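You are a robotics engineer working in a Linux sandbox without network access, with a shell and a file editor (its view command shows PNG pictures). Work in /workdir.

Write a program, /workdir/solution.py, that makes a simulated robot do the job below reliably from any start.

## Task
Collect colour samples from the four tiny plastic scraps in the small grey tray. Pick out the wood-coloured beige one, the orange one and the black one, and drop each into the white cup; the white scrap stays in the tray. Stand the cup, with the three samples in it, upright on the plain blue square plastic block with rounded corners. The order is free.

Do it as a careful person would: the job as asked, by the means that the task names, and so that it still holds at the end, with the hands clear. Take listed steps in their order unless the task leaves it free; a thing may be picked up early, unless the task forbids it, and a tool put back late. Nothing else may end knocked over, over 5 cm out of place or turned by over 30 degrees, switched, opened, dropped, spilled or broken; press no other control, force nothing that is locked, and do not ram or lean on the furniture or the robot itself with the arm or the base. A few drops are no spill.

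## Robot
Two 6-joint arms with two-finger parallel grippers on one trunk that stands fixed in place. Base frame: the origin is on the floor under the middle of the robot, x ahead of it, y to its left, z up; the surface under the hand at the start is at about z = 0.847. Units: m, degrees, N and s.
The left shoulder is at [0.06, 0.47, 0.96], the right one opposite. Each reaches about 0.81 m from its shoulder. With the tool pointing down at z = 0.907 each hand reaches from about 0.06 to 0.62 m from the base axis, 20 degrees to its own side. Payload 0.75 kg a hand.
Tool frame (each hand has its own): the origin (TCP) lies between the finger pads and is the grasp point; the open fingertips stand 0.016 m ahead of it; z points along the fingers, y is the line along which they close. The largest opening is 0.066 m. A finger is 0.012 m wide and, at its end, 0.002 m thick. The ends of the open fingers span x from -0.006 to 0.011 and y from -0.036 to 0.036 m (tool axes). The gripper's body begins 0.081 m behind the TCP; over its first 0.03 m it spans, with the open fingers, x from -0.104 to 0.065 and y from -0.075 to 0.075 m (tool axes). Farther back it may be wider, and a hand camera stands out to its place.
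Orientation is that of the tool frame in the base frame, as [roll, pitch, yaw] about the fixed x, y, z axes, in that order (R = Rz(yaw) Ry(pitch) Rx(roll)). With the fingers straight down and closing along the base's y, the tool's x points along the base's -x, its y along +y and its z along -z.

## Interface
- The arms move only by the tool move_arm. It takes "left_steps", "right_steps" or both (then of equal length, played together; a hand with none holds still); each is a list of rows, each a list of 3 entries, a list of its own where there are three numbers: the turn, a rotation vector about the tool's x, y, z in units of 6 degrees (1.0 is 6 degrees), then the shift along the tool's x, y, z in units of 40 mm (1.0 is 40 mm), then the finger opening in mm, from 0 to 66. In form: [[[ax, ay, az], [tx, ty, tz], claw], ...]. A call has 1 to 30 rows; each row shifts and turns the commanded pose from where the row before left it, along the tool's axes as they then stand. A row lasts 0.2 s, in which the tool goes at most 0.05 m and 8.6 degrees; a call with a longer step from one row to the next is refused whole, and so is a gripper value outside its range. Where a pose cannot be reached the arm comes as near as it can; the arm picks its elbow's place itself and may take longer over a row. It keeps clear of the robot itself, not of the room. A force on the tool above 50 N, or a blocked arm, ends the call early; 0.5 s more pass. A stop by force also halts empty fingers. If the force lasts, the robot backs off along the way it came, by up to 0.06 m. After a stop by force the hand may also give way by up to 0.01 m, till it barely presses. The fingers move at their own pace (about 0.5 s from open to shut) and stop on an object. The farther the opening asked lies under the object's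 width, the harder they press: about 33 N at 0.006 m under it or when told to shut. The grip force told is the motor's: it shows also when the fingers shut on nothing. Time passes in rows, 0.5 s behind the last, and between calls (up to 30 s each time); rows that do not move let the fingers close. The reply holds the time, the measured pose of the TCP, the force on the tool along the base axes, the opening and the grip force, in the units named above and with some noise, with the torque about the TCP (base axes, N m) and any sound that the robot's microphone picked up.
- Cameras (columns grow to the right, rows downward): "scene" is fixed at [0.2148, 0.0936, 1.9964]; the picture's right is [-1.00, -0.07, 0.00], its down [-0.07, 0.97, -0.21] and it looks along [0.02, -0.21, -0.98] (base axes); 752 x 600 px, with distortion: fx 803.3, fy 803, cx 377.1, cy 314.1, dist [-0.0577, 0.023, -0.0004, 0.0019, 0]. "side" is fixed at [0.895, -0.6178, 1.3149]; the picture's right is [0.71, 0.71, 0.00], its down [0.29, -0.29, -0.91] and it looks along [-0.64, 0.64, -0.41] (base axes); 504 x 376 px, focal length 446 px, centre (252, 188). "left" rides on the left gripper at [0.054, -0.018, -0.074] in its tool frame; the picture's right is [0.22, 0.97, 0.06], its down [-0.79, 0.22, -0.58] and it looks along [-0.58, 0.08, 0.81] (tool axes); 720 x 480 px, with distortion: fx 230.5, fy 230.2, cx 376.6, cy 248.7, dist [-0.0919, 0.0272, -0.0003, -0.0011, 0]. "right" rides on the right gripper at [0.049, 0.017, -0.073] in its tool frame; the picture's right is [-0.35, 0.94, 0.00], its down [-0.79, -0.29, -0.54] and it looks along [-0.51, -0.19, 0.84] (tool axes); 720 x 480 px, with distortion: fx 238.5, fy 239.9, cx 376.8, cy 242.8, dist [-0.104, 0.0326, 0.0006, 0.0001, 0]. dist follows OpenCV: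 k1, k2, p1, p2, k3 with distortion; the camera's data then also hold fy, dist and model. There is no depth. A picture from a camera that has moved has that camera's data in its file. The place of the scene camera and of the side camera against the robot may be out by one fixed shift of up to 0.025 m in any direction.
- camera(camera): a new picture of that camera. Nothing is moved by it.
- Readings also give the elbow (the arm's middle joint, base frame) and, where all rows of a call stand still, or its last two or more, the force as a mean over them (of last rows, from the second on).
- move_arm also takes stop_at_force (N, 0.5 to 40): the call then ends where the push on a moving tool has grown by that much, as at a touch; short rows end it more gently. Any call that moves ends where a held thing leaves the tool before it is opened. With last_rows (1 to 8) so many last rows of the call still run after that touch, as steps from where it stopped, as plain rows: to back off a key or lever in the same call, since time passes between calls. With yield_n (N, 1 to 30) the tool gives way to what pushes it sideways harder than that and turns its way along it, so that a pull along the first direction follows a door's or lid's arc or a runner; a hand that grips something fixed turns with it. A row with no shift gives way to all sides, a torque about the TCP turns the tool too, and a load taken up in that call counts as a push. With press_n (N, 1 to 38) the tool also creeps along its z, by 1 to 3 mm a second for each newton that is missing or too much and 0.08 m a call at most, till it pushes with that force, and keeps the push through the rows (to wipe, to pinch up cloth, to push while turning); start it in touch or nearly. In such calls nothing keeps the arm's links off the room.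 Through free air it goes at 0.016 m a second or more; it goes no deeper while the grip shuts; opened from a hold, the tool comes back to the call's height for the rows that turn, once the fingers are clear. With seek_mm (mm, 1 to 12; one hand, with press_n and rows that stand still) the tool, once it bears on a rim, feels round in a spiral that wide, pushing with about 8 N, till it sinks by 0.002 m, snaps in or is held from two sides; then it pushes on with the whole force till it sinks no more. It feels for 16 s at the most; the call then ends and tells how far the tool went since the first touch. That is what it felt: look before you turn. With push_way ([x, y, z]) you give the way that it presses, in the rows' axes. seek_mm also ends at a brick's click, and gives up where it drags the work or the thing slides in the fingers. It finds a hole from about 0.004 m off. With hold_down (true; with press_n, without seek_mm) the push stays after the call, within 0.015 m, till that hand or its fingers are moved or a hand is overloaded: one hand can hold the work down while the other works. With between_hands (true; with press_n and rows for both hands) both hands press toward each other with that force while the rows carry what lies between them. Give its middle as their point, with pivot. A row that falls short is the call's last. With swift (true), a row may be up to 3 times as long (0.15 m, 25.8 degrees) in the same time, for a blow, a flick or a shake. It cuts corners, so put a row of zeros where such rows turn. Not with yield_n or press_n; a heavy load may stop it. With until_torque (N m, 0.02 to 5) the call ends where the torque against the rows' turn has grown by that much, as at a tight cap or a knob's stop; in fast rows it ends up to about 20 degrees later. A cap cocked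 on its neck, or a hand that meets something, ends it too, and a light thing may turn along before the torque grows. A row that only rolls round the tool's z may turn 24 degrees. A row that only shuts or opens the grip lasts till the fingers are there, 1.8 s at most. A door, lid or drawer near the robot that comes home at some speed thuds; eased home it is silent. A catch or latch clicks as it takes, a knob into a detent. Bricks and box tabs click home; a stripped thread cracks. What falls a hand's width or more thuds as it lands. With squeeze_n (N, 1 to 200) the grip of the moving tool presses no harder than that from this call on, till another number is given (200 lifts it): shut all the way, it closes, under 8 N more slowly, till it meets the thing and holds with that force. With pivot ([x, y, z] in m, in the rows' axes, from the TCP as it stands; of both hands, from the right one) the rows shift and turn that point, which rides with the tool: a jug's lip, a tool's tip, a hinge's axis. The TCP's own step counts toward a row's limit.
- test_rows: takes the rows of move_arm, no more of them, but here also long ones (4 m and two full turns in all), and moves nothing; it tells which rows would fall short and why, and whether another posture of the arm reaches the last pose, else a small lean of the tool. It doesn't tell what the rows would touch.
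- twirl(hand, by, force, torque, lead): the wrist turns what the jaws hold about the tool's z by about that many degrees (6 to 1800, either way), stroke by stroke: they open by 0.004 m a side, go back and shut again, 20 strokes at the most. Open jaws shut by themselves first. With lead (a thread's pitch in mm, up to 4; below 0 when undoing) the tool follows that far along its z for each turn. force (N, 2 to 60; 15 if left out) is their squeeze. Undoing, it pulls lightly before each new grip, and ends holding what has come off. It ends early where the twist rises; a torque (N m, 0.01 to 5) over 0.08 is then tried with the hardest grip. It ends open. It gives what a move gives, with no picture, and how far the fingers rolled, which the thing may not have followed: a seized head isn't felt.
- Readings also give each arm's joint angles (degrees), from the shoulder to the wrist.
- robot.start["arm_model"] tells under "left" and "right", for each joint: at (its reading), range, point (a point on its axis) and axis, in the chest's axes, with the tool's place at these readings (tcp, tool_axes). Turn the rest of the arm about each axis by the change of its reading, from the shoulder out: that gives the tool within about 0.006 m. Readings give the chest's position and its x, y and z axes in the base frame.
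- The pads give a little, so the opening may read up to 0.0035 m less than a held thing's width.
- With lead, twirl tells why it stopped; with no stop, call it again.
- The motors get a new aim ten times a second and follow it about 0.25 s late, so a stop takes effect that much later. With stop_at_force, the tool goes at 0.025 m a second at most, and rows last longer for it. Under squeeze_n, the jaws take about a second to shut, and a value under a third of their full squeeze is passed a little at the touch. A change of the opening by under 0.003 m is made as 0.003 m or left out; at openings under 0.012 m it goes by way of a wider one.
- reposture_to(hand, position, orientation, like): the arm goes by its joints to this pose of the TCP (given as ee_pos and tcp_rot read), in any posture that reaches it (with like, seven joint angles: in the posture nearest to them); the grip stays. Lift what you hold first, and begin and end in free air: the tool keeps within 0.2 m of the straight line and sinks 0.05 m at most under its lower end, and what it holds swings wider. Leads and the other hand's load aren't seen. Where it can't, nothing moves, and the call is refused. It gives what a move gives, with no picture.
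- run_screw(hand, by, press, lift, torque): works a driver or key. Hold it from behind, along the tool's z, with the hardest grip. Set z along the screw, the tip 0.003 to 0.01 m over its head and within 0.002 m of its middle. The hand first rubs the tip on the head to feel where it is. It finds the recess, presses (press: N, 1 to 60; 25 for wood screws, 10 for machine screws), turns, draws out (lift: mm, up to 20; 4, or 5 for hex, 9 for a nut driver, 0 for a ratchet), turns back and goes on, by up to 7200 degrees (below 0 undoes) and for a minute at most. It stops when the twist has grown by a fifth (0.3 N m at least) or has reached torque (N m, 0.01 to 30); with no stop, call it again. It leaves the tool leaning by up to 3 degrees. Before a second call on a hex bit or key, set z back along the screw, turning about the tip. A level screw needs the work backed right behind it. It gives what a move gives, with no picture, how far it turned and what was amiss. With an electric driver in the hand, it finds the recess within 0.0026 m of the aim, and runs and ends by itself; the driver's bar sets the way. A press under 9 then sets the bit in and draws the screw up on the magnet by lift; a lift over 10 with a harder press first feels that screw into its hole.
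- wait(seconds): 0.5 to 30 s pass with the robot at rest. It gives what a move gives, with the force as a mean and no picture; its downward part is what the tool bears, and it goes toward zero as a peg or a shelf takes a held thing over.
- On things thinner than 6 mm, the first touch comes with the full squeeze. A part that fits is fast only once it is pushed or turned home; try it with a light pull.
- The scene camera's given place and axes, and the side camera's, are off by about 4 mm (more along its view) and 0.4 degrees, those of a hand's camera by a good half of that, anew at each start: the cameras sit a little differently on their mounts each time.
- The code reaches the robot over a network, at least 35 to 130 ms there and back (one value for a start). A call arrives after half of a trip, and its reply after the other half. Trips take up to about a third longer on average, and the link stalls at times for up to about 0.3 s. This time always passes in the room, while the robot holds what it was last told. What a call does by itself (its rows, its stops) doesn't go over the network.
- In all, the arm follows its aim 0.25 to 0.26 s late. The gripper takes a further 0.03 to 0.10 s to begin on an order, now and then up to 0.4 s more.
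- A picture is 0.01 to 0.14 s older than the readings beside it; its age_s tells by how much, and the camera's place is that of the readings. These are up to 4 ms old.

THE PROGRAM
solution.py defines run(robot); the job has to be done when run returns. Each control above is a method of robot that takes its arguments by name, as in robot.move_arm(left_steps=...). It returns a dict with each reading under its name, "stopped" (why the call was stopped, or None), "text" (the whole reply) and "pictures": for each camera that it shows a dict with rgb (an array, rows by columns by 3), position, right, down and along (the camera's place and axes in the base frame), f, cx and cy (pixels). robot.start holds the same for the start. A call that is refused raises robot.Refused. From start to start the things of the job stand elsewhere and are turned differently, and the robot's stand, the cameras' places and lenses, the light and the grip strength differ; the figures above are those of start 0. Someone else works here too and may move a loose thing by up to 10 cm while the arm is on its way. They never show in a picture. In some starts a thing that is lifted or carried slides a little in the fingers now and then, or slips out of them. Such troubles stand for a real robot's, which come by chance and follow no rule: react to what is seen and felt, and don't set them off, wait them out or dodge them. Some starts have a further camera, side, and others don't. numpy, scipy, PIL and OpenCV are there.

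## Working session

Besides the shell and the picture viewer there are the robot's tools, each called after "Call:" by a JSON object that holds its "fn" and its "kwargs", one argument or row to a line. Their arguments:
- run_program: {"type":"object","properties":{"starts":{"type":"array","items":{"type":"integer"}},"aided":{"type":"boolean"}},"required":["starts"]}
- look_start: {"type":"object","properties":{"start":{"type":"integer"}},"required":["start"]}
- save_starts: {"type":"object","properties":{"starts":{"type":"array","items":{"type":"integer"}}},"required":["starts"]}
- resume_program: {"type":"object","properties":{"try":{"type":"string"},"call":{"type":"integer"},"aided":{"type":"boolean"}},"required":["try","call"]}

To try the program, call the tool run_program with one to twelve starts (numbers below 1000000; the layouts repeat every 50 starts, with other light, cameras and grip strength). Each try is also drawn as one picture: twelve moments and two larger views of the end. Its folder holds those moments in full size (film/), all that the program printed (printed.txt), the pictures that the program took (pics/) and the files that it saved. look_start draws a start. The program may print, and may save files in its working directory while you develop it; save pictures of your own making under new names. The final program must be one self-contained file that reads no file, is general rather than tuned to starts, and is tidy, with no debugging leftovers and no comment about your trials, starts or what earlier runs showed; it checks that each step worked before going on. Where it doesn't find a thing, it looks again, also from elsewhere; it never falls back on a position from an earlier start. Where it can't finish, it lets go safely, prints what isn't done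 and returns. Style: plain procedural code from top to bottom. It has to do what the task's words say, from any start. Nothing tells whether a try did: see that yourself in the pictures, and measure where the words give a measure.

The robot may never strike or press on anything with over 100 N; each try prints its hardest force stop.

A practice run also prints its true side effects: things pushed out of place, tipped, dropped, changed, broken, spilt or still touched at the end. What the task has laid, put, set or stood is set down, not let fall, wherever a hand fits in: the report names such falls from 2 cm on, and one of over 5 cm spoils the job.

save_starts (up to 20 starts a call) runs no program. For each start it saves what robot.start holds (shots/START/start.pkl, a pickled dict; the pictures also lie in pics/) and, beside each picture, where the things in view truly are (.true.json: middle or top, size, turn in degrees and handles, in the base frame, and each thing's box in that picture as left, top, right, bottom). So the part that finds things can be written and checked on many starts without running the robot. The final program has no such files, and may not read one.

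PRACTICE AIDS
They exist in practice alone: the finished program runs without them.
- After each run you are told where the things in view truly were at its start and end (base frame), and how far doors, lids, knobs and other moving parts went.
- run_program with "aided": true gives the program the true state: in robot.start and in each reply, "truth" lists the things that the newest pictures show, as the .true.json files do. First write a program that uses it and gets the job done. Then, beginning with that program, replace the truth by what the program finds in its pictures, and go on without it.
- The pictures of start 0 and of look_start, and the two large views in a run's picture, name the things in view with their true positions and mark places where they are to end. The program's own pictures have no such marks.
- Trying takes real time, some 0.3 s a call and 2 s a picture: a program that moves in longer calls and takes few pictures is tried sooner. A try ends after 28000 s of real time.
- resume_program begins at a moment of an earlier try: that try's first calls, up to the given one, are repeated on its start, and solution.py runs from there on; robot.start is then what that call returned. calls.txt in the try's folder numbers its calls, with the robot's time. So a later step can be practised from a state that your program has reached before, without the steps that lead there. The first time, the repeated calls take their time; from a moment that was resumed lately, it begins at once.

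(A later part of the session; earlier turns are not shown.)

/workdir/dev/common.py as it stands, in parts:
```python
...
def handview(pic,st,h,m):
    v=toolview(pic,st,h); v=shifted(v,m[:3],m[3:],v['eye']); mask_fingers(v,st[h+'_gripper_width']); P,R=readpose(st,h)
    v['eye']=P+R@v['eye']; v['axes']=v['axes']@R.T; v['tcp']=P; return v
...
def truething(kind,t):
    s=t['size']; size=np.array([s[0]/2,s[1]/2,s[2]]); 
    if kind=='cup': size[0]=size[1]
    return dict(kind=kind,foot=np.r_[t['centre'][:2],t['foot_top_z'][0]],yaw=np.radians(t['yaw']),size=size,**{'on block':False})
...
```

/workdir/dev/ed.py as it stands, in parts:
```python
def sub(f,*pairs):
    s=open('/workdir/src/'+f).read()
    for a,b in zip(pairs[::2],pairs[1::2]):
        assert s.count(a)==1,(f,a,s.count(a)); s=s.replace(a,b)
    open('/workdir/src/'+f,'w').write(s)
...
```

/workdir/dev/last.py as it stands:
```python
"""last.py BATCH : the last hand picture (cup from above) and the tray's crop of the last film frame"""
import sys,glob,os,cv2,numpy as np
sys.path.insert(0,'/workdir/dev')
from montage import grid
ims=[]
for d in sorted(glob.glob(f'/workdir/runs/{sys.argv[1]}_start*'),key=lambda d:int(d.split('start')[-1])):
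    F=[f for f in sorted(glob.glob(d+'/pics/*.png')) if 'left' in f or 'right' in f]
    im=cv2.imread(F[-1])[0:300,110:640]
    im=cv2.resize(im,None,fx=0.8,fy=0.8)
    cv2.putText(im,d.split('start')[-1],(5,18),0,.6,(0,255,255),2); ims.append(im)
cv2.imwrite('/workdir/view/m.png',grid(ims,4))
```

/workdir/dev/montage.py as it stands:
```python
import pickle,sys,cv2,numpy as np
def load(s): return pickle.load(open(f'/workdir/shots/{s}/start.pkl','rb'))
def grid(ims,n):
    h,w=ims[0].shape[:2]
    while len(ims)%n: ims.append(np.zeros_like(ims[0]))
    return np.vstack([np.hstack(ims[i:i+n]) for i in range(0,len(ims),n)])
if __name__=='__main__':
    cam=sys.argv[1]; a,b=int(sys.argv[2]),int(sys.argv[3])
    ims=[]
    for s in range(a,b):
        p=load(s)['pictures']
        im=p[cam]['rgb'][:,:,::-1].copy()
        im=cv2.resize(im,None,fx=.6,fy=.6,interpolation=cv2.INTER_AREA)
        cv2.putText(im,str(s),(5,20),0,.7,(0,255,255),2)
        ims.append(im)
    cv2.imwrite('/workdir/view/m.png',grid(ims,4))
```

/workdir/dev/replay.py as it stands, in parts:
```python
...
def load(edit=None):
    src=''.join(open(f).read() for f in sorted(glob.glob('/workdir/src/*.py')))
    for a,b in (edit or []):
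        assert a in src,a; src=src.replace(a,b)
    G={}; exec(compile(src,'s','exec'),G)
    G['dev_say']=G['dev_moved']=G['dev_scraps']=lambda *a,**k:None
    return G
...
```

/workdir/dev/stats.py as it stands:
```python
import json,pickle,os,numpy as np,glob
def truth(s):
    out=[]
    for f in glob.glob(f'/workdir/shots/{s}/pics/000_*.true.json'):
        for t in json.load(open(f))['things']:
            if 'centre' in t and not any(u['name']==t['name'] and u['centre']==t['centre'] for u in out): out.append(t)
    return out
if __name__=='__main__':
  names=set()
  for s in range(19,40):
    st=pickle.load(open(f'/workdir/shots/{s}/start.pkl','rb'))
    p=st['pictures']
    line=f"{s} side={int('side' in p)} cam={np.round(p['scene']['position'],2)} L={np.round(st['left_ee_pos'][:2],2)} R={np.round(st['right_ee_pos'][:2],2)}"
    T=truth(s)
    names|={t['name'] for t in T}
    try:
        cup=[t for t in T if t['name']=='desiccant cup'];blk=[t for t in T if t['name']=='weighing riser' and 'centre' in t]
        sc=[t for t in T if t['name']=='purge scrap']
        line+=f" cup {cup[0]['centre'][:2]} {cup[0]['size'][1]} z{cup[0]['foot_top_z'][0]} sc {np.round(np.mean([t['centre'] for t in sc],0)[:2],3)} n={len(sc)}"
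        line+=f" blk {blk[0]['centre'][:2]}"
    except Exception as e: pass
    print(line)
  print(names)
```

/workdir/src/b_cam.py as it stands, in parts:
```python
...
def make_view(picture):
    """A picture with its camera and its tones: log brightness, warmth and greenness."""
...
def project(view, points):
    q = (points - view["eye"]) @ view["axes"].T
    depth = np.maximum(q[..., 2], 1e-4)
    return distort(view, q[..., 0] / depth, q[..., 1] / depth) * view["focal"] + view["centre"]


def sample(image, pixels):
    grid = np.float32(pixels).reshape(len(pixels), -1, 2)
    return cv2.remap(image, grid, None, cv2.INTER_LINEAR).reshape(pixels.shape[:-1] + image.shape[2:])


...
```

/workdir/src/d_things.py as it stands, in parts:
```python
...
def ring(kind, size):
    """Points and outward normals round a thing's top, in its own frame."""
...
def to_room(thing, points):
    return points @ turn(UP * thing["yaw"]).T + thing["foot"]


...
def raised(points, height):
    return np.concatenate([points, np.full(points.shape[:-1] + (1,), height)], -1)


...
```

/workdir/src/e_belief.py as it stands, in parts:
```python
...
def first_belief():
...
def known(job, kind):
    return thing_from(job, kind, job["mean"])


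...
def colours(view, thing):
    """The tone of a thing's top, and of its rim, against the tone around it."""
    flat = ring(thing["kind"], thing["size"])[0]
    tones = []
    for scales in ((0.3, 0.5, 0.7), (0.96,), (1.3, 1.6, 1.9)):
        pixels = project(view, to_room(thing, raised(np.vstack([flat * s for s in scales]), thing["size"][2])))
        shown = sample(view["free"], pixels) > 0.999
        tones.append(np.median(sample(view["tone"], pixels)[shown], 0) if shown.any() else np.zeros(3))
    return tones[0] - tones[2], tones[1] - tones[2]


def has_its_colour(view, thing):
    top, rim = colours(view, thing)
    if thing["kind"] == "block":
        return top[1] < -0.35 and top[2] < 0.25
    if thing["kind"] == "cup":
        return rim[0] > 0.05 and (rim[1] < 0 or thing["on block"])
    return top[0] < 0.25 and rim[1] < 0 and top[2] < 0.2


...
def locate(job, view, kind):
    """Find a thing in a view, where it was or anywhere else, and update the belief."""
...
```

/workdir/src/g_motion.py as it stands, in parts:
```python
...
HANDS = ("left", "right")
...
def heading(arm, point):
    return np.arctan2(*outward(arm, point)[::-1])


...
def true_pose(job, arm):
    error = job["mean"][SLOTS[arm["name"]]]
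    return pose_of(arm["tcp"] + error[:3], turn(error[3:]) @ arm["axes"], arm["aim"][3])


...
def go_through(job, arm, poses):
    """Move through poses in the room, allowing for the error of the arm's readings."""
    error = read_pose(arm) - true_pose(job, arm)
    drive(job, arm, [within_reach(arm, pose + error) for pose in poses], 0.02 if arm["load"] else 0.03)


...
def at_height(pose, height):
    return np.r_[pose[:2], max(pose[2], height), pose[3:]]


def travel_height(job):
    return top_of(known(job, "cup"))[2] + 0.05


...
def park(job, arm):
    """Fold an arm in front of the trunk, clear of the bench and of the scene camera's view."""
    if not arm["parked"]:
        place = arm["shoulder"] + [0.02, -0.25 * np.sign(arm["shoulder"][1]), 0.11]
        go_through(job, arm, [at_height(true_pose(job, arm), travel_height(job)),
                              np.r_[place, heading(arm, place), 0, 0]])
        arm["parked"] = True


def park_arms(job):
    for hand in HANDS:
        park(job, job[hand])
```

View /workdir/view/m.png

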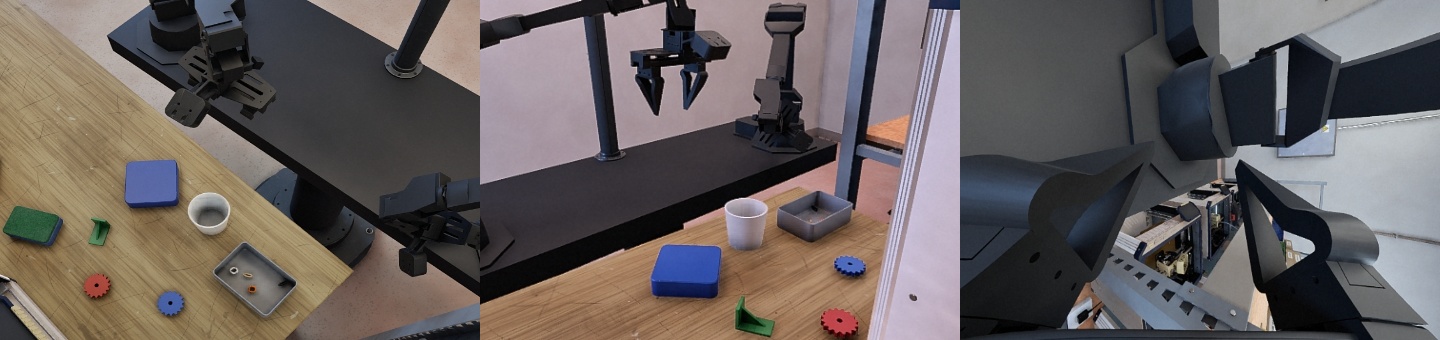

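```bash
cd /workdir && cat > dev/col3.py <<'EOF'
import sys,glob,pickle,json,numpy as np
from multiprocessing import Pool
G={}; exec(open('/workdir/dev/final_v2.py').read(),G)
NAME={'tray':'scrap tray','block':'weighing riser','cup':'desiccant cup'}
def truth(d):
    T={}
    for f in glob.glob(d+'/pics/*.true.json'):
        j=json.load(open(f)); j=j['things'] if isinstance(j,dict) else j
        for t in j:
            for k,n in NAME.items():
                if t.get('name')==n and ('middle' in t or k not in T): T[k]=t
    return T
def one(d):
    s=pickle.load(open(d+'/start.pkl','rb')); T=truth(d); out=[]
    if 'cup' not in T: return out
    z=T['cup']['middle'][2]-0.039
    v=G['make_view'](s['pictures']['scene'])
    for k in ('tray','block'):
        if k not in T: continue
        p=T[k].get('middle',T[k].get('top')); yaw=[x for kk,x in T[k].items() if 'turn' in kk][0]
        th=dict(kind=k,foot=np.r_[p[:2],z],yaw=np.radians(yaw),size=np.array(G['SHAPES'][k]['size']))
        flat=G['ring'](k,th['size'])[0]
        px=G['project'](v,G['to_room'](th,G['raised'](np.vstack([flat*s_ for s_ in (.3,.5,.7)]),th['size'][2])))
        if (G['sample'](v['free'],px)>.99).mean()<.9: continue
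        out.append((int(d.split('/')[-1]),k,np.median(G['sample'](v['tone'],px),0),G['colours'](v,th)[0]))
    return out
if __name__=='__main__':
    np.set_printoptions(precision=2,suppress=True,linewidth=200)
    R=sum(Pool(8).map(one,glob.glob('/workdir/shots/*')),[])
    for k in ('tray','block'):
        A=np.array([np.r_[r[2],r[3]] for r in R if r[1]==k]); print(k,len(A)); print(np.percentile(A,[0,2,10,50,90,98,100],axis=0).T)
    print([(r[0],round(float(r[2][1]),2),round(float(r[3][1]),2)) for r in sorted([r for r in R if r[1]=='block'],key=lambda r:-r[2][1])[:8]])
    print([(r[0],round(float(r[2][1]),2),round(float(r[3][1]),2)) for r in sorted([r for r in R if r[1]=='tray'],key=lambda r:r[2][1])[:5]])
EOF
python3 dev/col3.py; cat dev/scenetest.py | head -40; nproc
```

```text
from common import *
import common
from stats import truth
common.dev_located=lambda job,view,kind,fits,best: job.__setitem__('best',best)
cam=sys.argv[1]; R={k:[] for k in NAME}; F={k:[] for k in NAME}; t0=time.time(); bad=[]
for s in sorted(map(int,os.listdir('/workdir/shots'))):
    st=load(s); T=truth(s); 
    if cam not in st['pictures']: print(s,'no side'); continue
    m,c=first_belief(); job=dict(mean=m,cov=c,seen=set(),cup_on_block=False)
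    v=make_view(st['pictures'][cam]); v.update(name=cam,pivot=v['eye'])
    for k in ('tray','cup','block'):
        ok=locate(job,v,k); t=[t for t in T if t['name']==NAME[k]]
        if not t: 
            if not ok: print(s,k,'notfound, no truth')
            continue
        tt=truething(k,t[0]); e=known(job,k); d=np.linalg.norm(e['foot']-tt['foot'])
        for f in job['dbg']:
            if np.linalg.norm(f['mean'][SLOTS[k][:2]]-tt['foot'][:2])>.05: F[k].append((f['score'],s))
        if not ok or d>.04: print(s,k,ok,round(d,3),[np.round(f['dbg'],2).tolist() for f in job['dbg'][:1]]); bad.append(s)
        else: R[k].append(np.r_[job['best']['dbg'],e['size']/tt['size'],d*1e3])
np.set_printoptions(precision=2)
for k in R: print(k,len(R[k]),'false',np.round(sorted(F[k])[-3:],2).tolist()); print(np.percentile(R[k],[0,10,50,90,100],axis=0))
print(time.time()-t0)
2multiprocessing.pool.RemoteTraceback: 
"""
Traceback (most recent call last):
  File "/workdir/dev/col3.py", line 16, in one
    z=T['cup']['middle'][2]-0.039
      ~~~~~~~~^^^^^^^^^^
KeyError: 'middle'
"""

The above exception was the direct cause of the following exception:

Traceback (most recent call last):
  File "/workdir/dev/col3.py", line 29, in <module>
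    R=sum(Pool(8).map(one,glob.glob('/workdir/shots/*')),[])
          ~~~~~~~~~~~^^^^^^^^^^^^^^^^^^^^^^^^^^^^^^^^^^^
KeyError: 'middle'
```

```bash
cd /workdir && cat dev/common.py; grep -n "def truth" -A8 dev/stats.py; cat > dev/col3.py <<'EOF'
from common import *
from stats import truth
R=[]
for s in sorted(map(int,os.listdir('/workdir/shots'))):
    st=load(s); T=truth(s); v=make_view(st['pictures']['scene'])
    for k in ('tray','block'):
        t=[t for t in T if t['name']==NAME[k]]
        if not t: continue
        th=truething(k,t[0]); flat=ring(k,th['size'])[0]
        px=project(v,to_room(th,raised(np.vstack([flat*s_ for s_ in (.3,.5,.7)]),th['size'][2])))
        if (sample(v['free'],px)>.99).mean()<.9: continue
        R.append((s,k,np.median(sample(v['tone'],px),0),colours(v,th)[0]))
np.set_printoptions(precision=2,suppress=True,linewidth=200)
for k in ('tray','block'):
    A=np.array([np.r_[r[2],r[3]] for r in R if r[1]==k]); print(k,len(A)); print(np.percentile(A,[0,2,10,50,90,98,100],axis=0).T[[1,2,4]])
print([(r[0],round(float(r[2][1]),2),round(float(r[3][1]),2)) for r in sorted([r for r in R if r[1]=='block'],key=lambda r:-r[2][1])[:8]])
print([(r[0],round(float(r[2][1]),2),round(float(r[3][1]),2)) for r in sorted([r for r in R if r[1]=='tray'],key=lambda r:r[2][1])[:5]])
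EOF
cd dev && python3 col3.py
```

```text
import sys; sys.path.insert(0,'/workdir/dev')
import glob
for _f in sorted(glob.glob('/workdir/src/*.py')): exec(compile(open(_f).read(),_f,'exec'))
from montage import load,grid; from data import views; import os,pickle,json,time
np.set_printoptions(precision=1,suppress=True,linewidth=200)
def readpose(st,h): return np.array(st[h+'_ee_pos']),Rotation.from_euler('xyz',st[h+'_tcp_rot'],degrees=True).as_matrix()
def toolview(pic,st,h):
    v=make_view(pic); P,R=readpose(st,h); v['eye']=R.T@(v['eye']-P); v['axes']=v['axes']@R; return v
def mount(st,h):
    return find_camera_mount(toolview(st['pictures'][h],st,h),st[h+'_gripper_width'],np.zeros(6),np.diag(1/np.array([.002]*3+[.004]*3)**2))
def handview(pic,st,h,m):
    v=toolview(pic,st,h); v=shifted(v,m[:3],m[3:],v['eye']); mask_fingers(v,st[h+'_gripper_width']); P,R=readpose(st,h)
    v['eye']=P+R@v['eye']; v['axes']=v['axes']@R.T; v['tcp']=P; return v
NAME={'tray':'scrap tray','cup':'desiccant cup','block':'weighing riser'}
def truething(kind,t):
    s=t['size']; size=np.array([s[0]/2,s[1]/2,s[2]]); 
    if kind=='cup': size[0]=size[1]
    return dict(kind=kind,foot=np.r_[t['centre'][:2],t['foot_top_z'][0]],yaw=np.radians(t['yaw']),size=size,**{'on block':False})
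def drawn(rgb,view,things,k=1):
    im=cv2.resize(rgb[:,:,::-1].copy(),None,fx=k,fy=k,interpolation=cv2.INTER_CUBIC)
    for t in things:
        for q in project(view,outline(t,to_thing(t,view['eye']))[0]): cv2.circle(im,tuple(np.int32(np.clip((q+.5)*k-.5,-999,9999)*8)),7,(0,0,255),-1,cv2.LINE_AA,3)
    return im
def crop(im,c,w,h): 
    return cv2.getRectSubPix(im,(w,h),(float(round(c[0]))+.5,float(round(c[1]))+.5))
2:def truth(s):
3-    out=[]
4-    for f in glob.glob(f'/workdir/shots/{s}/pics/000_*.true.json'):
5-        for t in json.load(open(f))['things']:
6-            if 'centre' in t and not any(u['name']==t['name'] and u['centre']==t['centre'] for u in out): out.append(t)
7-    return out
8-if __name__=='__main__':
9-  names=set()
10-  for s in range(19,40):
tray 133
[[-0.15 -0.11 -0.03  0.07  0.15  0.23  0.25]
 [-0.09 -0.08 -0.06 -0.01  0.04  0.05  0.08]
 [-0.64 -0.58 -0.5  -0.33 -0.23 -0.16 -0.08]]
block 133
[[-1.26 -1.04 -0.87 -0.65 -0.47 -0.18  0.06]
 [-0.19 -0.18 -0.15 -0.08 -0.02  0.04  0.06]
 [-1.65 -1.6  -1.29 -0.99 -0.73 -0.32 -0.13]]
[(2030, 0.06, -0.31), (3, -0.02, -0.23), (2096, -0.17, -0.13), (1045, -0.18, -0.33), (89, -0.28, -0.59), (46, -0.32, -0.76), (122, -0.33, -0.71), (2026, -0.35, -0.67)]
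[(65, -0.15, -0.4), (30, -0.12, -0.47), (187, -0.11, -0.3), (2096, -0.11, -0.28), (119, -0.08, -0.32)]
```

```bash
cd /workdir/dev && cat > col4.py <<'EOF'
from common import *
from stats import truth
R=[]
for s in sorted(map(int,os.listdir('/workdir/shots'))):
    st=load(s); T=truth(s)
    for h in HANDS:
      v=handview(st['pictures'][h],st,h,np.zeros(6))
      for k in ('tray','block'):
        t=[t for t in T if t['name']==NAME[k]]
        if not t: continue
        th=truething(k,t[0]); flat=ring(k,th['size'])[0]
        px=project(v,to_room(th,raised(np.vstack([flat*s_ for s_ in (.2,.35,.5)]),th['size'][2])))
        ok=sample(v['free'],px)>.99
        if ok.mean()<.8 or np.linalg.norm((th['foot']-v['eye'])[:2])>.22: continue
        R.append((s,k,np.median(sample(v['tone'],px)[ok],0),colours(v,th)[0]))
np.set_printoptions(precision=2,suppress=True,linewidth=200)
for k in ('tray','block'):
    A=np.array([np.r_[r[2],r[3]] for r in R if r[1]==k]); print(k,len(A)); print(np.percentile(A,[0,2,10,50,90,98,100],axis=0).T[[1,4]])
EOF
python3 col4.py
python3 - <<'EOF'
from ed import *
import inspect
print(inspect.getsource(sub))
EOF
```

```text
tray 86
[[-0.13 -0.08 -0.05  0.05  0.15  0.21  0.45]
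 [-0.48 -0.46 -0.42 -0.31 -0.21 -0.17 -0.13]]
block 48
[[-1.13 -1.09 -1.   -0.76 -0.61 -0.46 -0.44]
 [-1.59 -1.53 -1.43 -1.14 -0.86 -0.8  -0.77]]
def sub(f,*pairs):
    s=open('/workdir/src/'+f).read()
    for a,b in zip(pairs[::2],pairs[1::2]):
        assert s.count(a)==1,(f,a,s.count(a)); s=s.replace(a,b)
    open('/workdir/src/'+f,'w').write(s)
```

```bash
cd /workdir/dev && python3 - <<'EOF'
from ed import *
sub('e_belief.py',
'''    """The tone of a thing's top, and of its rim, against the tone around it."""''',
'''    """The tones of a thing's top, of its rim and of what is around it."""''',
'''    return tones[0] - tones[2], tones[1] - tones[2]
''','''    return tones
''',
'''    top, rim = colours(view, thing)
    if thing["kind"] == "block":
        return top[1] < -0.35 and top[2] < 0.25
''','''    top, rim, around = colours(view, thing)
    blueness, top, rim = -top[1], top - around, rim - around
    if thing["kind"] == "block":
        return blueness > 0.25 and top[1] < -0.35 and top[2] < 0.25
''',
'''    return top[0] < 0.25 and rim[1] < 0''','''    return blueness < 0.35 and top[0] < 0.25 and rim[1] < 0''')
sub('g_motion.py',
'''    """Fold an arm in front of the trunk, clear of the bench and of the scene camera's view."""
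    if not arm["parked"]:
        place = arm["shoulder"] + [0.02, -0.25 * np.sign(arm["shoulder"][1]), 0.11]
        go_through(job, arm, [at_height(true_pose(job, arm), travel_height(job)),
                              np.r_[place, heading(arm, place), 0, 0]])
        arm["parked"] = True
''','''    """Fold an arm in front of the trunk, clear of the bench and of the scene camera's view."""
    if arm["parked"]:
        return
    side = np.sign(arm["shoulder"][1])
    place = arm["shoulder"] + [0.02, -0.25 * side, 0.11]
    start, end = at_height(true_pose(job, arm), travel_height(job)), np.r_[place, heading(arm, place), 0, 0]
    poses = [start, end]
    if side * (start[1] - arm["shoulder"][1]) > 0.09:
        # Shelves stand beside the bench: draw back, turn, and pass sideways close to the shoulder.
        near = arm["shoulder"][0] + 0.125
        poses[1:1] = np.r_[near, start[1:]], np.r_[near, start[1], end[2:]], np.r_[near, end[1] + 0.15 * side, end[2:]]
    go_through(job, arm, poses)
    arm["parked"] = True
''')
EOF
cat > scenetest2.py <<'EOF'
from common import *
import common
from stats import truth
common.dev_located=lambda job,view,kind,fits,best: job.__setitem__('best',best)
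S=sorted(map(int,os.listdir('/workdir/shots'))); S=[s for s in S if s>=int(sys.argv[3])][int(sys.argv[1])::int(sys.argv[2])]
nf={k:[] for k in NAME}
for s in S:
    st=load(s); T=truth(s)
    m,c=first_belief(); job=dict(mean=m,cov=c,seen=set())
    v=make_view(st['pictures']['scene']); v.update(name='scene',pivot=v['eye'],cup=None)
    for k in ('block','cup','tray'):
        ok=locate(job,v,k); t=[t for t in T if t['name']==NAME[k]]
        if not ok: nf[k].append(s); continue
        if not t: continue
        d=np.linalg.norm(known(job,k)['foot']-truething(k,t[0])['foot'])
        if d>.035: print('WRONG',s,k,round(d,3),np.round(job['best']['dbg'][:6],2).tolist(),flush=True)
print('not found',nf)
EOF
(OMP_NUM_THREADS=1 python3 scenetest2.py 0 2 0 > /tmp/a0 & OMP_NUM_THREADS=1 python3 scenetest2.py 1 2 0 > /tmp/a1; wait); cat /tmp/a0 /tmp/a1; cd .. && python3 dev/build.py
```

```text
WRONG 84 block 0.038 [0.91, 1.0, 0.76, 5.02, -0.54, 0.04]
WRONG 84 cup 0.039 [0.75, 1.0, 0.16, 5.04, 0.01, 0.03]
WRONG 84 tray 0.035 [0.89, 1.0, 0.86, 4.26, -0.09, 0.01]
WRONG 2034 block 0.05 [0.93, 1.0, 0.57, 4.93, -0.58, -0.02]
WRONG 2034 cup 0.036 [0.9, 1.0, 0.1, 5.03, 0.05, -0.05]
not found {'tray': [1037], 'cup': [2046, 2093, 2096], 'block': [89, 2030]}
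WRONG 2009 block 0.036 [1.0, 1.0, 0.1, 4.75, -0.79, -0.06]
WRONG 2045 block 0.036 [0.97, 1.0, 0.35, 4.84, -0.64, -0.07]
WRONG 2145 block 0.046 [1.0, 1.0, 0.38, 4.89, -0.79, -0.07]
not found {'tray': [41, 2145], 'cup': [2045, 2145], 'block': [3, 1045]}
1481 lines
unused: ['time']
```

Call:
{"fn": "run_program", "kwargs": {
  "starts": [1037,1045,2126,2145,2034,2030,2096,2093],
  "aided": true
}}

```text
start 1037: the program ran to its end; ended at 197 s after 128 calls; force stops 0; side effects: none; picture: runs/052_start1037/film.png
truly, at the start (base frame, m): purge scrap middle [0.476, 0.124, 0.85], turned 93.0 degrees; desiccant cup middle [0.534, -0.037, 0.878], turned 77.0 degrees; purge scrap middle [0.433, 0.157, 0.85], turned 124.0 degrees; purge scrap middle [0.45, 0.102, 0.85], turned -167.0 degrees; weighing riser top [0.489, -0.178, 0.869], turned 68.0 degrees; filament spool middle [0.528, 0.72, 0.984], turned -95.0 degrees; weighing riser middle [0.489, -0.178, 0.855], turned 72.0 degrees; scrap tray middle [0.453, 0.115, 0.861], turned -98.0 degrees; filament spool middle [0.559, 1.025, 0.984], turned -54.0 degrees; printed bracket middle [0.627, -0.059, 0.862], turned -2.0 degrees; printed gear middle [0.567, 0.076, 0.849], turned -56.0 degrees
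truly, at the end (base frame, m): purge scrap middle [0.482, -0.193, 0.879], turned 37.0 degrees; desiccant cup middle [0.484, -0.18, 0.907], turned 70.0 degrees; purge scrap middle [0.499, -0.186, 0.881], turned -19.0 degrees; weighing riser top [0.486, -0.177, 0.869], turned 67.0 degrees; scrap tray middle [0.445, 0.113, 0.861], turned -98.0 degrees
truly, parts that move: printer nine bed slides from -220 (shut) to 24 (open) mm: -120 at the start, -120 to -120 on the way, -120 at the end; printer nine start key slides from 0 (shut) to 2 (open) mm: -0 at the start, -0 to -0 on the way, -0 at the end; printer nine heat key slides from 0 (shut) to 2 (open) mm: -0 at the start, -0 to -0 on the way, -0 at the end; printer nine bed key slides from 0 (shut) to 2 (open) mm: -0 at the start, -0 to -0 on the way, -0 at the end
Done.

start 1045: the program ran to its end; ended at 160 s after 120 calls; force stops 0; side effects: none; picture: runs/052_start1045/film.png
truly, at the start (base frame, m): purge scrap middle [0.328, 0.275, 0.866], turned 28.0 degrees; desiccant cup middle [0.357, 0.017, 0.896], turned 27.0 degrees; purge scrap middle [0.354, 0.292, 0.866], turned 97.0 degrees; purge scrap middle [0.338, 0.336, 0.866], turned -170.0 degrees; weighing riser top [0.45, -0.169, 0.887], turned 149.0 degrees; scrap tray middle [0.347, 0.3, 0.878], turned -79.0 degrees; purge scrap middle [0.365, 0.26, 0.866], turned -79.0 degrees; printed gear middle [0.52, 0.259, 0.864], turned -67.0 degrees; printer nine screen middle [0.641, 0.244, 1.313], turned to -0.0 degrees (shut -12.0, open 25.0); sanding block middle [0.567, -0.418, 0.871], turned -34.0 degrees; printed clip middle [0.572, -0.519, 0.864], turned 97.0 degrees; printed gear middle [0.605, 0.119, 0.864],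 turned -34.0 degrees; nail brush middle [0.566, -0.278, 0.873], turned -128.0 degrees; printed bracket middle [0.595, 0.021, 0.877], turned -21.0 degrees; job card middle [0.578, -0.651, 0.866], turned -83.0 degrees; weighing riser middle [0.45, -0.169, 0.871], turned 153.0 degrees
truly, at the end (base frame, m): desiccant cup middle [0.448, -0.168, 0.927], turned 4.0 degrees; purge scrap middle [0.441, -0.15, 0.898], turned -43.0 degrees; purge scrap middle [0.467, -0.163, 0.899], turned 111.0 degrees; weighing riser top [0.45, -0.169, 0.887], turned 149.0 degrees; scrap tray middle [0.347, 0.3, 0.878], turned -79.0 degrees; purge scrap middle [0.365, 0.26, 0.866], turned -79.0 degrees; weighing riser middle [0.45, -0.169, 0.871], turned 153.0 degrees
truly, parts that move: printer nine screen turns from -12 (shut) to 25 (open) degrees: -0 at the start, -0 to -0 on the way, -0 at the end
Done.

start 2126: the program ran to its end; ended at 181 s after 115 calls; force stops 0; side effects: none; picture: runs/052_start2126/film.png
truly, at the start (base frame, m): purge scrap middle [0.502, 0.149, 0.854], turned -87.0 degrees; desiccant cup middle [0.496, -0.064, 0.882], turned -156.0 degrees; purge scrap middle [0.464, 0.161, 0.854], turned 9.0 degrees; purge scrap middle [0.481, 0.122, 0.854], turned 18.0 degrees; weighing riser top [0.354, -0.176, 0.871], turned 64.0 degrees; weighing riser middle [0.354, -0.176, 0.858], turned 68.0 degrees; purge scrap middle [0.497, 0.094, 0.854], turned -82.0 degrees; scrap tray middle [0.48, 0.135, 0.867], turned -82.0 degrees
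truly, at the end (base frame, m): purge scrap middle [0.356, -0.158, 0.884], turned -127.0 degrees; desiccant cup middle [0.355, -0.176, 0.91], turned -161.0 degrees; purge scrap middle [0.373, -0.17, 0.882], turned 23.0 degrees; purge scrap middle [0.344, -0.168, 0.884], turned 148.0 degrees; weighing riser top [0.354, -0.176, 0.871], turned 64.0 degrees; weighing riser middle [0.354, -0.176, 0.858], turned 68.0 degrees
Done.

start 2145: the program ran to its end; ended at 208 s after 148 calls; force stops 0; side effects: none; picture: runs/052_start2145/film.png
truly, at the start (base frame, m): purge scrap middle [0.328, 0.275, 0.866], turned 28.0 degrees; desiccant cup middle [0.357, 0.017, 0.896], turned 27.0 degrees; purge scrap middle [0.354, 0.292, 0.866], turned 97.0 degrees; purge scrap middle [0.338, 0.336, 0.866], turned -170.0 degrees; weighing riser top [0.45, -0.169, 0.887], turned 149.0 degrees; scrap tray middle [0.347, 0.3, 0.878], turned -79.0 degrees; purge scrap middle [0.365, 0.26, 0.866], turned -79.0 degrees; printed gear middle [0.52, 0.259, 0.864], turned -67.0 degrees; printer nine screen middle [0.641, 0.244, 1.313], turned to -0.0 degrees (shut -12.0, open 25.0); sanding block middle [0.567, -0.418, 0.871], turned -34.0 degrees; printed clip middle [0.572, -0.519, 0.864], turned 97.0 degrees; nail brush middle [0.566, -0.278, 0.873], turned -128.0 degrees; job card middle [0.578, -0.651, 0.866], turned -83.0 degrees; printed gear middle [0.605, 0.119, 0.864], turned -34.0 degrees; weighing riser middle [0.45, -0.169, 0.871], turned 153.0 degrees; pad of job cards middle [0.581, -0.648, 0.861], turned -85.0 degrees
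truly, at the end (base frame, m): purge scrap middle [0.448, -0.187, 0.898], turned -96.0 degrees; desiccant cup middle [0.451, -0.168, 0.927], turned 6.0 degrees; purge scrap middle [0.449, -0.148, 0.898], turned 19.0 degrees; purge scrap middle [0.434, -0.157, 0.898], turned 74.0 degrees; weighing riser top [0.45, -0.169, 0.887], turned 149.0 degrees; scrap tray middle [0.347, 0.296, 0.878], turned -79.0 degrees; purge scrap middle [0.365, 0.257, 0.866], turned -79.0 degrees; weighing riser middle [0.45, -0.169, 0.871], turned 153.0 degrees
truly, parts that move: printer nine screen turns from -12 (shut) to 25 (open) degrees: -0 at the start, -0 to -0 on the way, -0 at the end; printer nine bed slides from -220 (shut) to 24 (open) mm: -120 at the start, -120 to -120 on the way, -120 at the end
Done.

start 2034: the program ran to its end; ended at 149 s after 116 calls; force stops 0; side effects: none; picture: runs/052_start2034/film.png
truly, at the start (base frame, m): purge scrap middle [0.342, 0.364, 0.865], turned 5.0 degrees; desiccant cup middle [0.315, 0.141, 0.891], turned 89.0 degrees; purge scrap middle [0.361, 0.314, 0.865], turned -163.0 degrees; purge scrap middle [0.332, 0.312, 0.865], turned 92.0 degrees; weighing riser top [0.311, -0.136, 0.884], turned 134.0 degrees; scrap tray middle [0.355, 0.318, 0.877], turned -72.0 degrees; purge scrap middle [0.378, 0.282, 0.865], turned -72.0 degrees; printed clip middle [0.568, -0.48, 0.864], turned 96.0 degrees; sanding block middle [0.563, -0.315, 0.87], turned -56.0 degrees; job card middle [0.571, -0.612, 0.866], turned -84.0 degrees; pad of job cards middle [0.574, -0.609, 0.86], turned -86.0 degrees; printer nine screen middle [0.655, 0.282, 1.313], turned to -0.0 degrees (shut -12.0, open 25.0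); weighing riser middle [0.311, -0.136, 0.87], turned 138.0 degrees
truly, at the end (base frame, m): purge scrap middle [0.317, -0.135, 0.896], turned 30.0 degrees; desiccant cup middle [0.311, -0.139, 0.921], turned 81.0 degrees; purge scrap middle [0.298, -0.149, 0.895], turned 101.0 degrees; purge scrap middle [0.3, -0.127, 0.895], turned -144.0 degrees; weighing riser top [0.311, -0.136, 0.884], turned 134.0 degrees; weighing riser middle [0.311, -0.136, 0.87], turned 138.0 degrees; scrap tray middle [0.356, 0.314, 0.877], turned -71.0 degrees; purge scrap middle [0.379, 0.278, 0.865], turned -71.0 degrees
truly, parts that move: printer nine screen turns from -12 (shut) to 25 (open) degrees: -0 at the start, -0 to -0 on the way, -0 at the end
Done.

start 2030: the program ran to its end; ended at 150 s after 111 calls; force stops 0; side effects: none; picture: runs/052_start2030/film.png
truly, at the start (base frame, m): purge scrap middle [0.329, 0.008, 0.864], turned 42.0 degrees; desiccant cup middle [0.47, -0.077, 0.891], turned -102.0 degrees; purge scrap middle [0.376, 0.026, 0.864], turned -53.0 degrees; purge scrap middle [0.326, 0.051, 0.864], turned -140.0 degrees; weighing riser top [0.317, -0.39, 0.884], turned -119.0 degrees; scrap tray middle [0.351, 0.015, 0.876], turned -97.0 degrees; weighing riser middle [0.317, -0.39, 0.869], turned -115.0 degrees; purge scrap middle [0.356, -0.028, 0.864], turned -97.0 degrees; sanding block middle [0.513, -0.374, 0.869], turned -15.0 degrees; nail brush middle [0.603, -0.228, 0.871], turned 178.0 degrees; printed clip middle [0.569, -0.468, 0.862], turned 122.0 degrees; printed bracket middle [0.564, 0.042, 0.874], turned -8.0 degrees; printed gear middle [0.498, 0.254, 0.862], turned -56.0 degrees; sponge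 middle [0.61, -0.09, 0.87]; printed gear middle [0.593, 0.232, 0.862], turned -23.0 degrees; job card middle [0.55, -0.616, 0.865], turned -85.0 degrees
truly, at the end (base frame, m): purge scrap middle [0.307, -0.38, 0.896], turned 67.0 degrees; desiccant cup middle [0.32, -0.389, 0.921], turned -127.0 degrees; purge scrap middle [0.312, -0.405, 0.896], turned -112.0 degrees; purge scrap middle [0.326, -0.38, 0.896], turned -26.0 degrees; weighing riser top [0.317, -0.39, 0.884], turned -119.0 degrees; weighing riser middle [0.317, -0.39, 0.869], turned -115.0 degrees; purge scrap middle [0.357, -0.023, 0.864], turned -97.0 degrees; scrap tray middle [0.353, 0.023, 0.876], turned -97.0 degrees
truly, parts that move: dryer heat dial turns from -50 (shut) to 50 (open) degrees: -50 at the start, -50 to -50 on the way, -50 at the end
Done.

start 2096: the program ran to its end; ended at 238 s after 157 calls; force stops 0; side effects: none; picture: runs/052_start2096/film.png
truly, at the start (base frame, m): purge scrap middle [0.407, 0.104, 0.854], turned -153.0 degrees; desiccant cup middle [0.495, -0.188, 0.879], turned 169.0 degrees; purge scrap middle [0.448, 0.093, 0.854], turned -109.0 degrees; purge scrap middle [0.447, 0.047, 0.854], turned -93.0 degrees; weighing riser top [0.447, -0.296, 0.876], turned -139.0 degrees; scrap tray middle [0.44, 0.067, 0.867], turned -88.0 degrees; purge scrap middle [0.451, 0.02, 0.854], turned -88.0 degrees; weighing riser middle [0.447, -0.296, 0.86], turned -135.0 degrees; sponge middle [0.594, -0.221, 0.86]; printed bracket middle [0.651, -0.107, 0.865], turned 1.0 degrees; printed gear middle [0.644, 0.093, 0.852], turned 39.0 degrees
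truly, at the end (base frame, m): purge scrap middle [0.448, -0.296, 0.887], turned -110.0 degrees; desiccant cup middle [0.448, -0.295, 0.911], turned 159.0 degrees; weighing riser top [0.447, -0.296, 0.876], turned -139.0 degrees; weighing riser middle [0.447, -0.296, 0.86], turned -135.0 degrees; scrap tray middle [0.436, 0.072, 0.867], turned -87.0 degrees
truly, parts that move: printer nine screen turns from -12 (shut) to 25 (open) degrees: -0 at the start, -0 to -0 on the way, -0 at the end; printer nine bed slides from -220 (shut) to 24 (open) mm: -120 at the start, -120 to -120 on the way, -120 at the end
Done.

start 2093: the program ran to its end; ended at 216 s after 150 calls; force stops 0; side effects: none; picture: runs/052_start2093/film.png
truly, at the start (base frame, m): purge scrap middle [0.456, 0.059, 0.854], turned 53.0 degrees; desiccant cup middle [0.35, -0.079, 0.882], turned -59.0 degrees; purge scrap middle [0.43, 0.05, 0.854], turned -147.0 degrees; purge scrap middle [0.432, 0.109, 0.854], turned 141.0 degrees; weighing riser top [0.407, -0.265, 0.873], turned 83.0 degrees; weighing riser middle [0.407, -0.265, 0.859], turned 87.0 degrees; scrap tray middle [0.456, 0.049, 0.866], turned -96.0 degrees; purge scrap middle [0.462, 0.003, 0.854], turned -96.0 degrees; printed gear middle [0.577, -0.049, 0.852], turned -152.0 degrees; sponge middle [0.577, -0.357, 0.861]; printed gear middle [0.651, -0.164, 0.852], turned -107.0 degrees
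truly, at the end (base frame, m): purge scrap middle [0.406, -0.254, 0.883], turned 34.0 degrees; desiccant cup middle [0.408, -0.266, 0.91], turned -85.0 degrees; purge scrap middle [0.427, -0.27, 0.883], turned 29.0 degrees; purge scrap middle [0.413, -0.276, 0.883], turned -82.0 degrees; weighing riser top [0.407, -0.265, 0.873], turned 83.0 degrees; weighing riser middle [0.407, -0.265, 0.859], turned 87.0 degrees
Done.
```

```bash
cd /workdir && python3 dev/last.py 052; for s in 1037 1045 2145 2096; do echo == $s; head -16 runs/052_start$s/dev.txt | grep -v "  look \|ease" | cut -c1-125; done
```

```text
== 1037
  1 t7 l go_through<park<park_arms [180, 372, 215, -85, 0, 1] lag [-5.   2.3 -4.6] F [-6, 5, -9] w20.2 g0 
  2 t9 l go_through<park<park_arms [80, 223, 213, -85, 1, 2] lag [ 0.2  3.3 -7.3] F [-1, 10, -9] w20.2 g0 
  3 t12 r go_through<park<park_arms [80, -218, 220, 85, 0, 0] lag [ 0.4  2.1 -0.5] F [3, 13, 8] w20.2 g0 
  4   scene sees block 0/2 score 1.00 m1.00 v1.00 c1 [ 500.4 -184.2  851.4] -19 [56.7 56.7 30.1] err [-0.   0.  -3.4  0.   0.
  4   scene sees cup 0/2 score 0.88 m0.88 v1.00 c0 [540.8 -40.1 851. ] -0 [38. 38. 74.] err [-0.   0.  -2.5  0.1  0.1  0. ]
  4   scene sees tray 0/2 score 0.00 m0.33 v1.00 c0 [ 510.4 -174.4  850.8] 72 [69.1 45.3 45. ] err [-0.   0.  -2.1  0.1  0.1 
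  5   scene sees tray 0/2 score 0.00 m0.31 v1.00 c0 [ 510.6 -174.6  851. ] 72 [69.  45.2 45.4] err [-0.   0.  -2.4  0.1  0.1 
  6 t17 r go_through<travel<look_towards [373, -34, 192, 54, 5, 7] lag [-3.4 -2.   2.3] F [-18, -23, -13] w20.2 g0 
  7   right sees tray 0/2 score 0.00 m0.33 v0.94 c3 [ 484.8 -185.6  850.7] 72 [64.9 48.2 45.2] err [-0.   0.   0.1  0.2  0.7 
  8 t21 r go_through<park<park_arms [81, -215, 218, 85, 1, 0] lag [ 1.4  5.2 -0.7] F [2, 13, 6] w20.2 g0 
  9   scene sees tray 0/2 score 0.00 m0.33 v1.00 c0 [ 511.6 -174.2  851.1] 72 [69.6 45.  45.5] err [-0.   0.  -2.8  0.1  0.1 
 10 t24 l go_through<travel<look_towards [356, 91, 181, -52, 0, 2] lag [ 0.5 -0.5 -9.2] F [-16, 20, -11] w20.2 g0 
 11   left sees tray 0/2 score 0.84 m0.87 v0.89 c5 [439.9 109.6 846.9] 82 [71.4 40.5 43.6] err [-0.  -0.   1.7  3.   0.2 -0. 
 12 t26 l go_through<travel<look_towards [419, 129, 117, -43, 0, 2] lag [  0.5  -1.4 -13.2] F [11, -12, 6] w20.2 g0 
 13   left sees tray 0/1 score 0.93 m1.00 v0.75 c3 [444.7 112.2 846.3] 81 [72.4 41.4 43. ] err [-1.7 -0.7  1.   4.2 -0.3 -1.1
== 1045
  1 t3 l go_through<park<park_arms [81, 219, 217, -85, 1, 1] lag [ 0.9 -1.3 -3.4] F [2, -13, 8] w20.1 g0 
  2 t7 r go_through<park<park_arms [82, -226, 214, 85, 1, -1] lag [ 2.2 -5.6 -5.8] F [0, -10, -8] w20.5 g0 
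  3   scene sees block 0/2 score 0.63 m0.63 v1.00 c0 [ 440.7 -199.1  849.7] -27 [54.4 54.4 29.6] err [-0.   0.   0.7 -0.   0.
  3   scene sees cup 0/2 score 1.00 m1.00 v1.00 c3 [351.7   0.7 851.8] -0 [41.6 41.6 81.1] err [ 0.   0.  -4.4  0.   0.   0. 
  3   scene sees tray 0/2 score 0.98 m0.98 v1.00 c2 [341.9 290.6 851.6] -80 [67.4 48.5 43.7] err [ 0.  -0.  -3.9  0.  -0.   0
  4 t10 l go_through<travel<look_towards [313, 308, 133, -33, 0, 0] lag [-3.1  0.9  1.4] F [-11, 6, -4] w20.1 g0 
  5   left sees tray 0/1 score 0.93 m1.00 v0.78 c3 [345.3 298.4 853.8] -79 [67.1 48.3 43.7] err [-0.5 -1.8 -0.8 -1.5  1.1 -3.
  6 t13 l go_through<travel<close_in [383, 276, 125, -5, -5, -20] lag [-2.2  0.9  3.7] F [-5, 2, 2] w20.1 g0 
  7   left sees tray 0/1 score 1.00 m1.00 v1.00 c3 [345.7 298.8 854.8] -79 [66.9 48.3 43.3] err [ 1.7 -1.6 -2.8 -1.5 -0.1 -3.
  7   scraps ora a198 (9.3 5.5) bei a147 (21.3 -24.0) whi a149 (42.4 10.9) bla a133 (-37.2 -2.3)
  plan left [ 3.8 -1.1 -0.  -0.1  0.8 29.6] 0.2
  plan right [55.6 39.9 11.5 -0.5  0.3 27.2] 334.3
  plan left [-63.3  -0.8   0.1   0.1   0.7  30.1] 0.2
  plan right [40.6 39.9 19.9 -2.5 -1.3 30.5] 424.9
== 2145
  1 t4 l go_through<park<park_arms [80, 226, 218, -85, 1, 1] lag [ 0.1  5.8 -2.2] F [-1, 11, -7] w20.1 g0 
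  2 t7 r go_through<park<park_arms [81, -225, 216, 85, 1, -1] lag [ 0.8 -4.8 -3.8] F [0, -12, -8] w20.4 g0 
  3   scene sees block 0/2 score 1.00 m1.00 v1.00 c0 [ 452.7 -214.6  851.1] -27 [56.1 56.1 30.8] err [-0.   0.  -2.8  0.1 -0.
  3   scene sees cup 0/2 score 0.00 m0.33 v1.00 c0 [567.5  11.6 851.4] -0 [38.8 38.8 75.6] err [-0.   0.  -3.5  0.1 -0.   0. 
  4   scene sees cup 0/2 score 0.00 m0.33 v1.00 c0 [567.6  17.6 851.8] -0 [39.3 39.3 76.5] err [-0.   0.  -4.6  0.1  0.   0. 
  5 t12 l go_through<travel<look_towards [375, 33, 189, -55, 6, -7] lag [-1.6  0.7 -0.8] F [-17, 24, -13] w20.1 g0 
  6   left sees cup 0/2 score 0.89 m0.89 v1.00 c2 [357.1  14.7 854.9] 0 [40.5 40.5 78.9] err [ 0.  -0.  -1.5 -1.4  0.9 -0.2]
  6   scene sees tray 0/2 score 0.54 m0.54 v1.00 c3 [315.4 294.6 855.8] 11 [76.5 43.1 43.9] err [ 0. -0. -5.  0. -0.  0.]
  7 t16 l go_through<park<park_arms [82, 215, 211, -85, 1, 1] lag [ 1.8 -4.8 -4.4] F [1, -12, 5] w20.1 g0 
  8   scene sees tray 0/2 score 0.00 m0.27 v1.00 c0 [ 439.3 -216.2  854.9] 65 [68.9 46.4 44.7] err [-0.   0.1 -2.1  0.   0.  
  9 t19 l go_through<travel<look_towards [375, 32, 189, -54, 7, -8] lag [-1.4 -0.2 -1. ] F [-17, 22, -14] w20.1 g0 
 10   left sees tray 0/2 score 0.20 m0.21 v0.96 c2 [366.5 -20.3 851.8] 87 [68.1 41.9 44.5] err [ 0.   0.  -0.2 -1.4  0.9 -0.3
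 11 t23 l go_through<park<park_arms [82, 216, 210, -85, 1, 1] lag [ 2.3 -3.5 -4.7] F [2, -13, 6] w20.1 g0 
 12   scene sees tray 0/2 score 0.57 m0.57 v1.00 c3 [317.1 296.  856.4] 11 [76.3 45.2 43.8] err [ 0.  -0.  -6.7  0.1 -0.   0.
 13 t27 l go_through<travel<look_towards [353, 92, 189, -52, 0, 1] lag [-2.1  0.8 -0.9] F [-16, 20, -12] w20.1 g0 
 14   left sees tray 0/2 score 0.14 m0.14 v1.00 c1 [520.6 313.  855.1] 94 [68.  46.5 45.2] err [-0.  -0.  -1.6 -1.3  1.  -0.2
== 2096
  1 t3 l go_through<park<park_arms [81, 221, 219, -85, 0, 0] lag [ 1.   1.  -0.9] F [1, -12, 7] w19.7 g0 
  2 t7 r go_through<park<park_arms [81, -219, 219, 85, 1, 0] lag [ 0.8  1.1 -1.4] F [1, 10, 8] w20.2 g0 
  3   scene sees block 0/2 score 0.81 m0.81 v1.00 c0 [ 452.4 -320.5  849.8] 46 [54.8 54.8 30.1] err [-0.   0.   0.4  0.  -0. 
  3   scene sees cup 0/2 score 0.29 m0.29 v1.00 c0 [ 252.4 -404.2  850.4] -0 [39.2 39.2 76.3] err [ 0.   0.1 -1.   0.  -0.   
  4   scene sees cup 0/2 score 0.30 m0.30 v1.00 c0 [ 252.8 -403.5  850.5] 0 [39.2 39.2 76.4] err [ 0.   0.1 -1.2  0.  -0.  -0
  5 t12 r go_through<travel<look_towards [375, -30, 192, 54, 6, 7] lag [-1.9  2.   2.1] F [-17, -22, -13] w20.2 g0 
  6   right sees cup 0/2 score 0.86 m0.90 v0.88 c3 [ 499.6 -181.3  846. ] -0 [36.1 36.1 70.3] err [-0.   0.   1.5 -0.1  2.8  
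  6   scene sees tray 0/2 score 0.87 m0.87 v1.00 c4 [442.5  50.5 846.6] 93 [76.1 42.1 44.3] err [-0.   0.  -1.9  0.1 -0.  -0.
  7 t16 r go_through<park<travel [82, -216, 222, 85, 1, 0] lag [ 1.6  3.4 -1.1] F [1, 11, 5] w20.2 g0 
  8 t19 l go_through<travel<look_towards [420, 73, 133, -48, 0, 0] lag [-2.3  0.7  3.4] F [-19, 20, -9] w19.7 g0 
  9   left sees tray 1/3 score 0.82 m0.88 v0.79 c5 [444.4  67.4 846. ] 92 [75.1 41.5 43.9] err [ 0.5 -2.9  1.1 -2.5 -1.5  4. 
 10 t23 l go_through<travel<close_in [491, 49, 107, 5, 7, -22] lag [ -1.3  -1.4 -11.4] F [20, -16, 4] w19.7 g0 
 11   left sees tray 0/1 score 0.99 m0.99 v1.00 c2 [444.1  69.2 845.6] 92 [74.9 41.8 43.8] err [ 0.6 -3.3  3.3 -1.4 -1.   4.6
 11   scraps ora a164 (25.4 -10.2) bei a144 (37.6 31.5) whi a158 (-47.9 -10.0) bla a115 (-19.9 -7.4)
```

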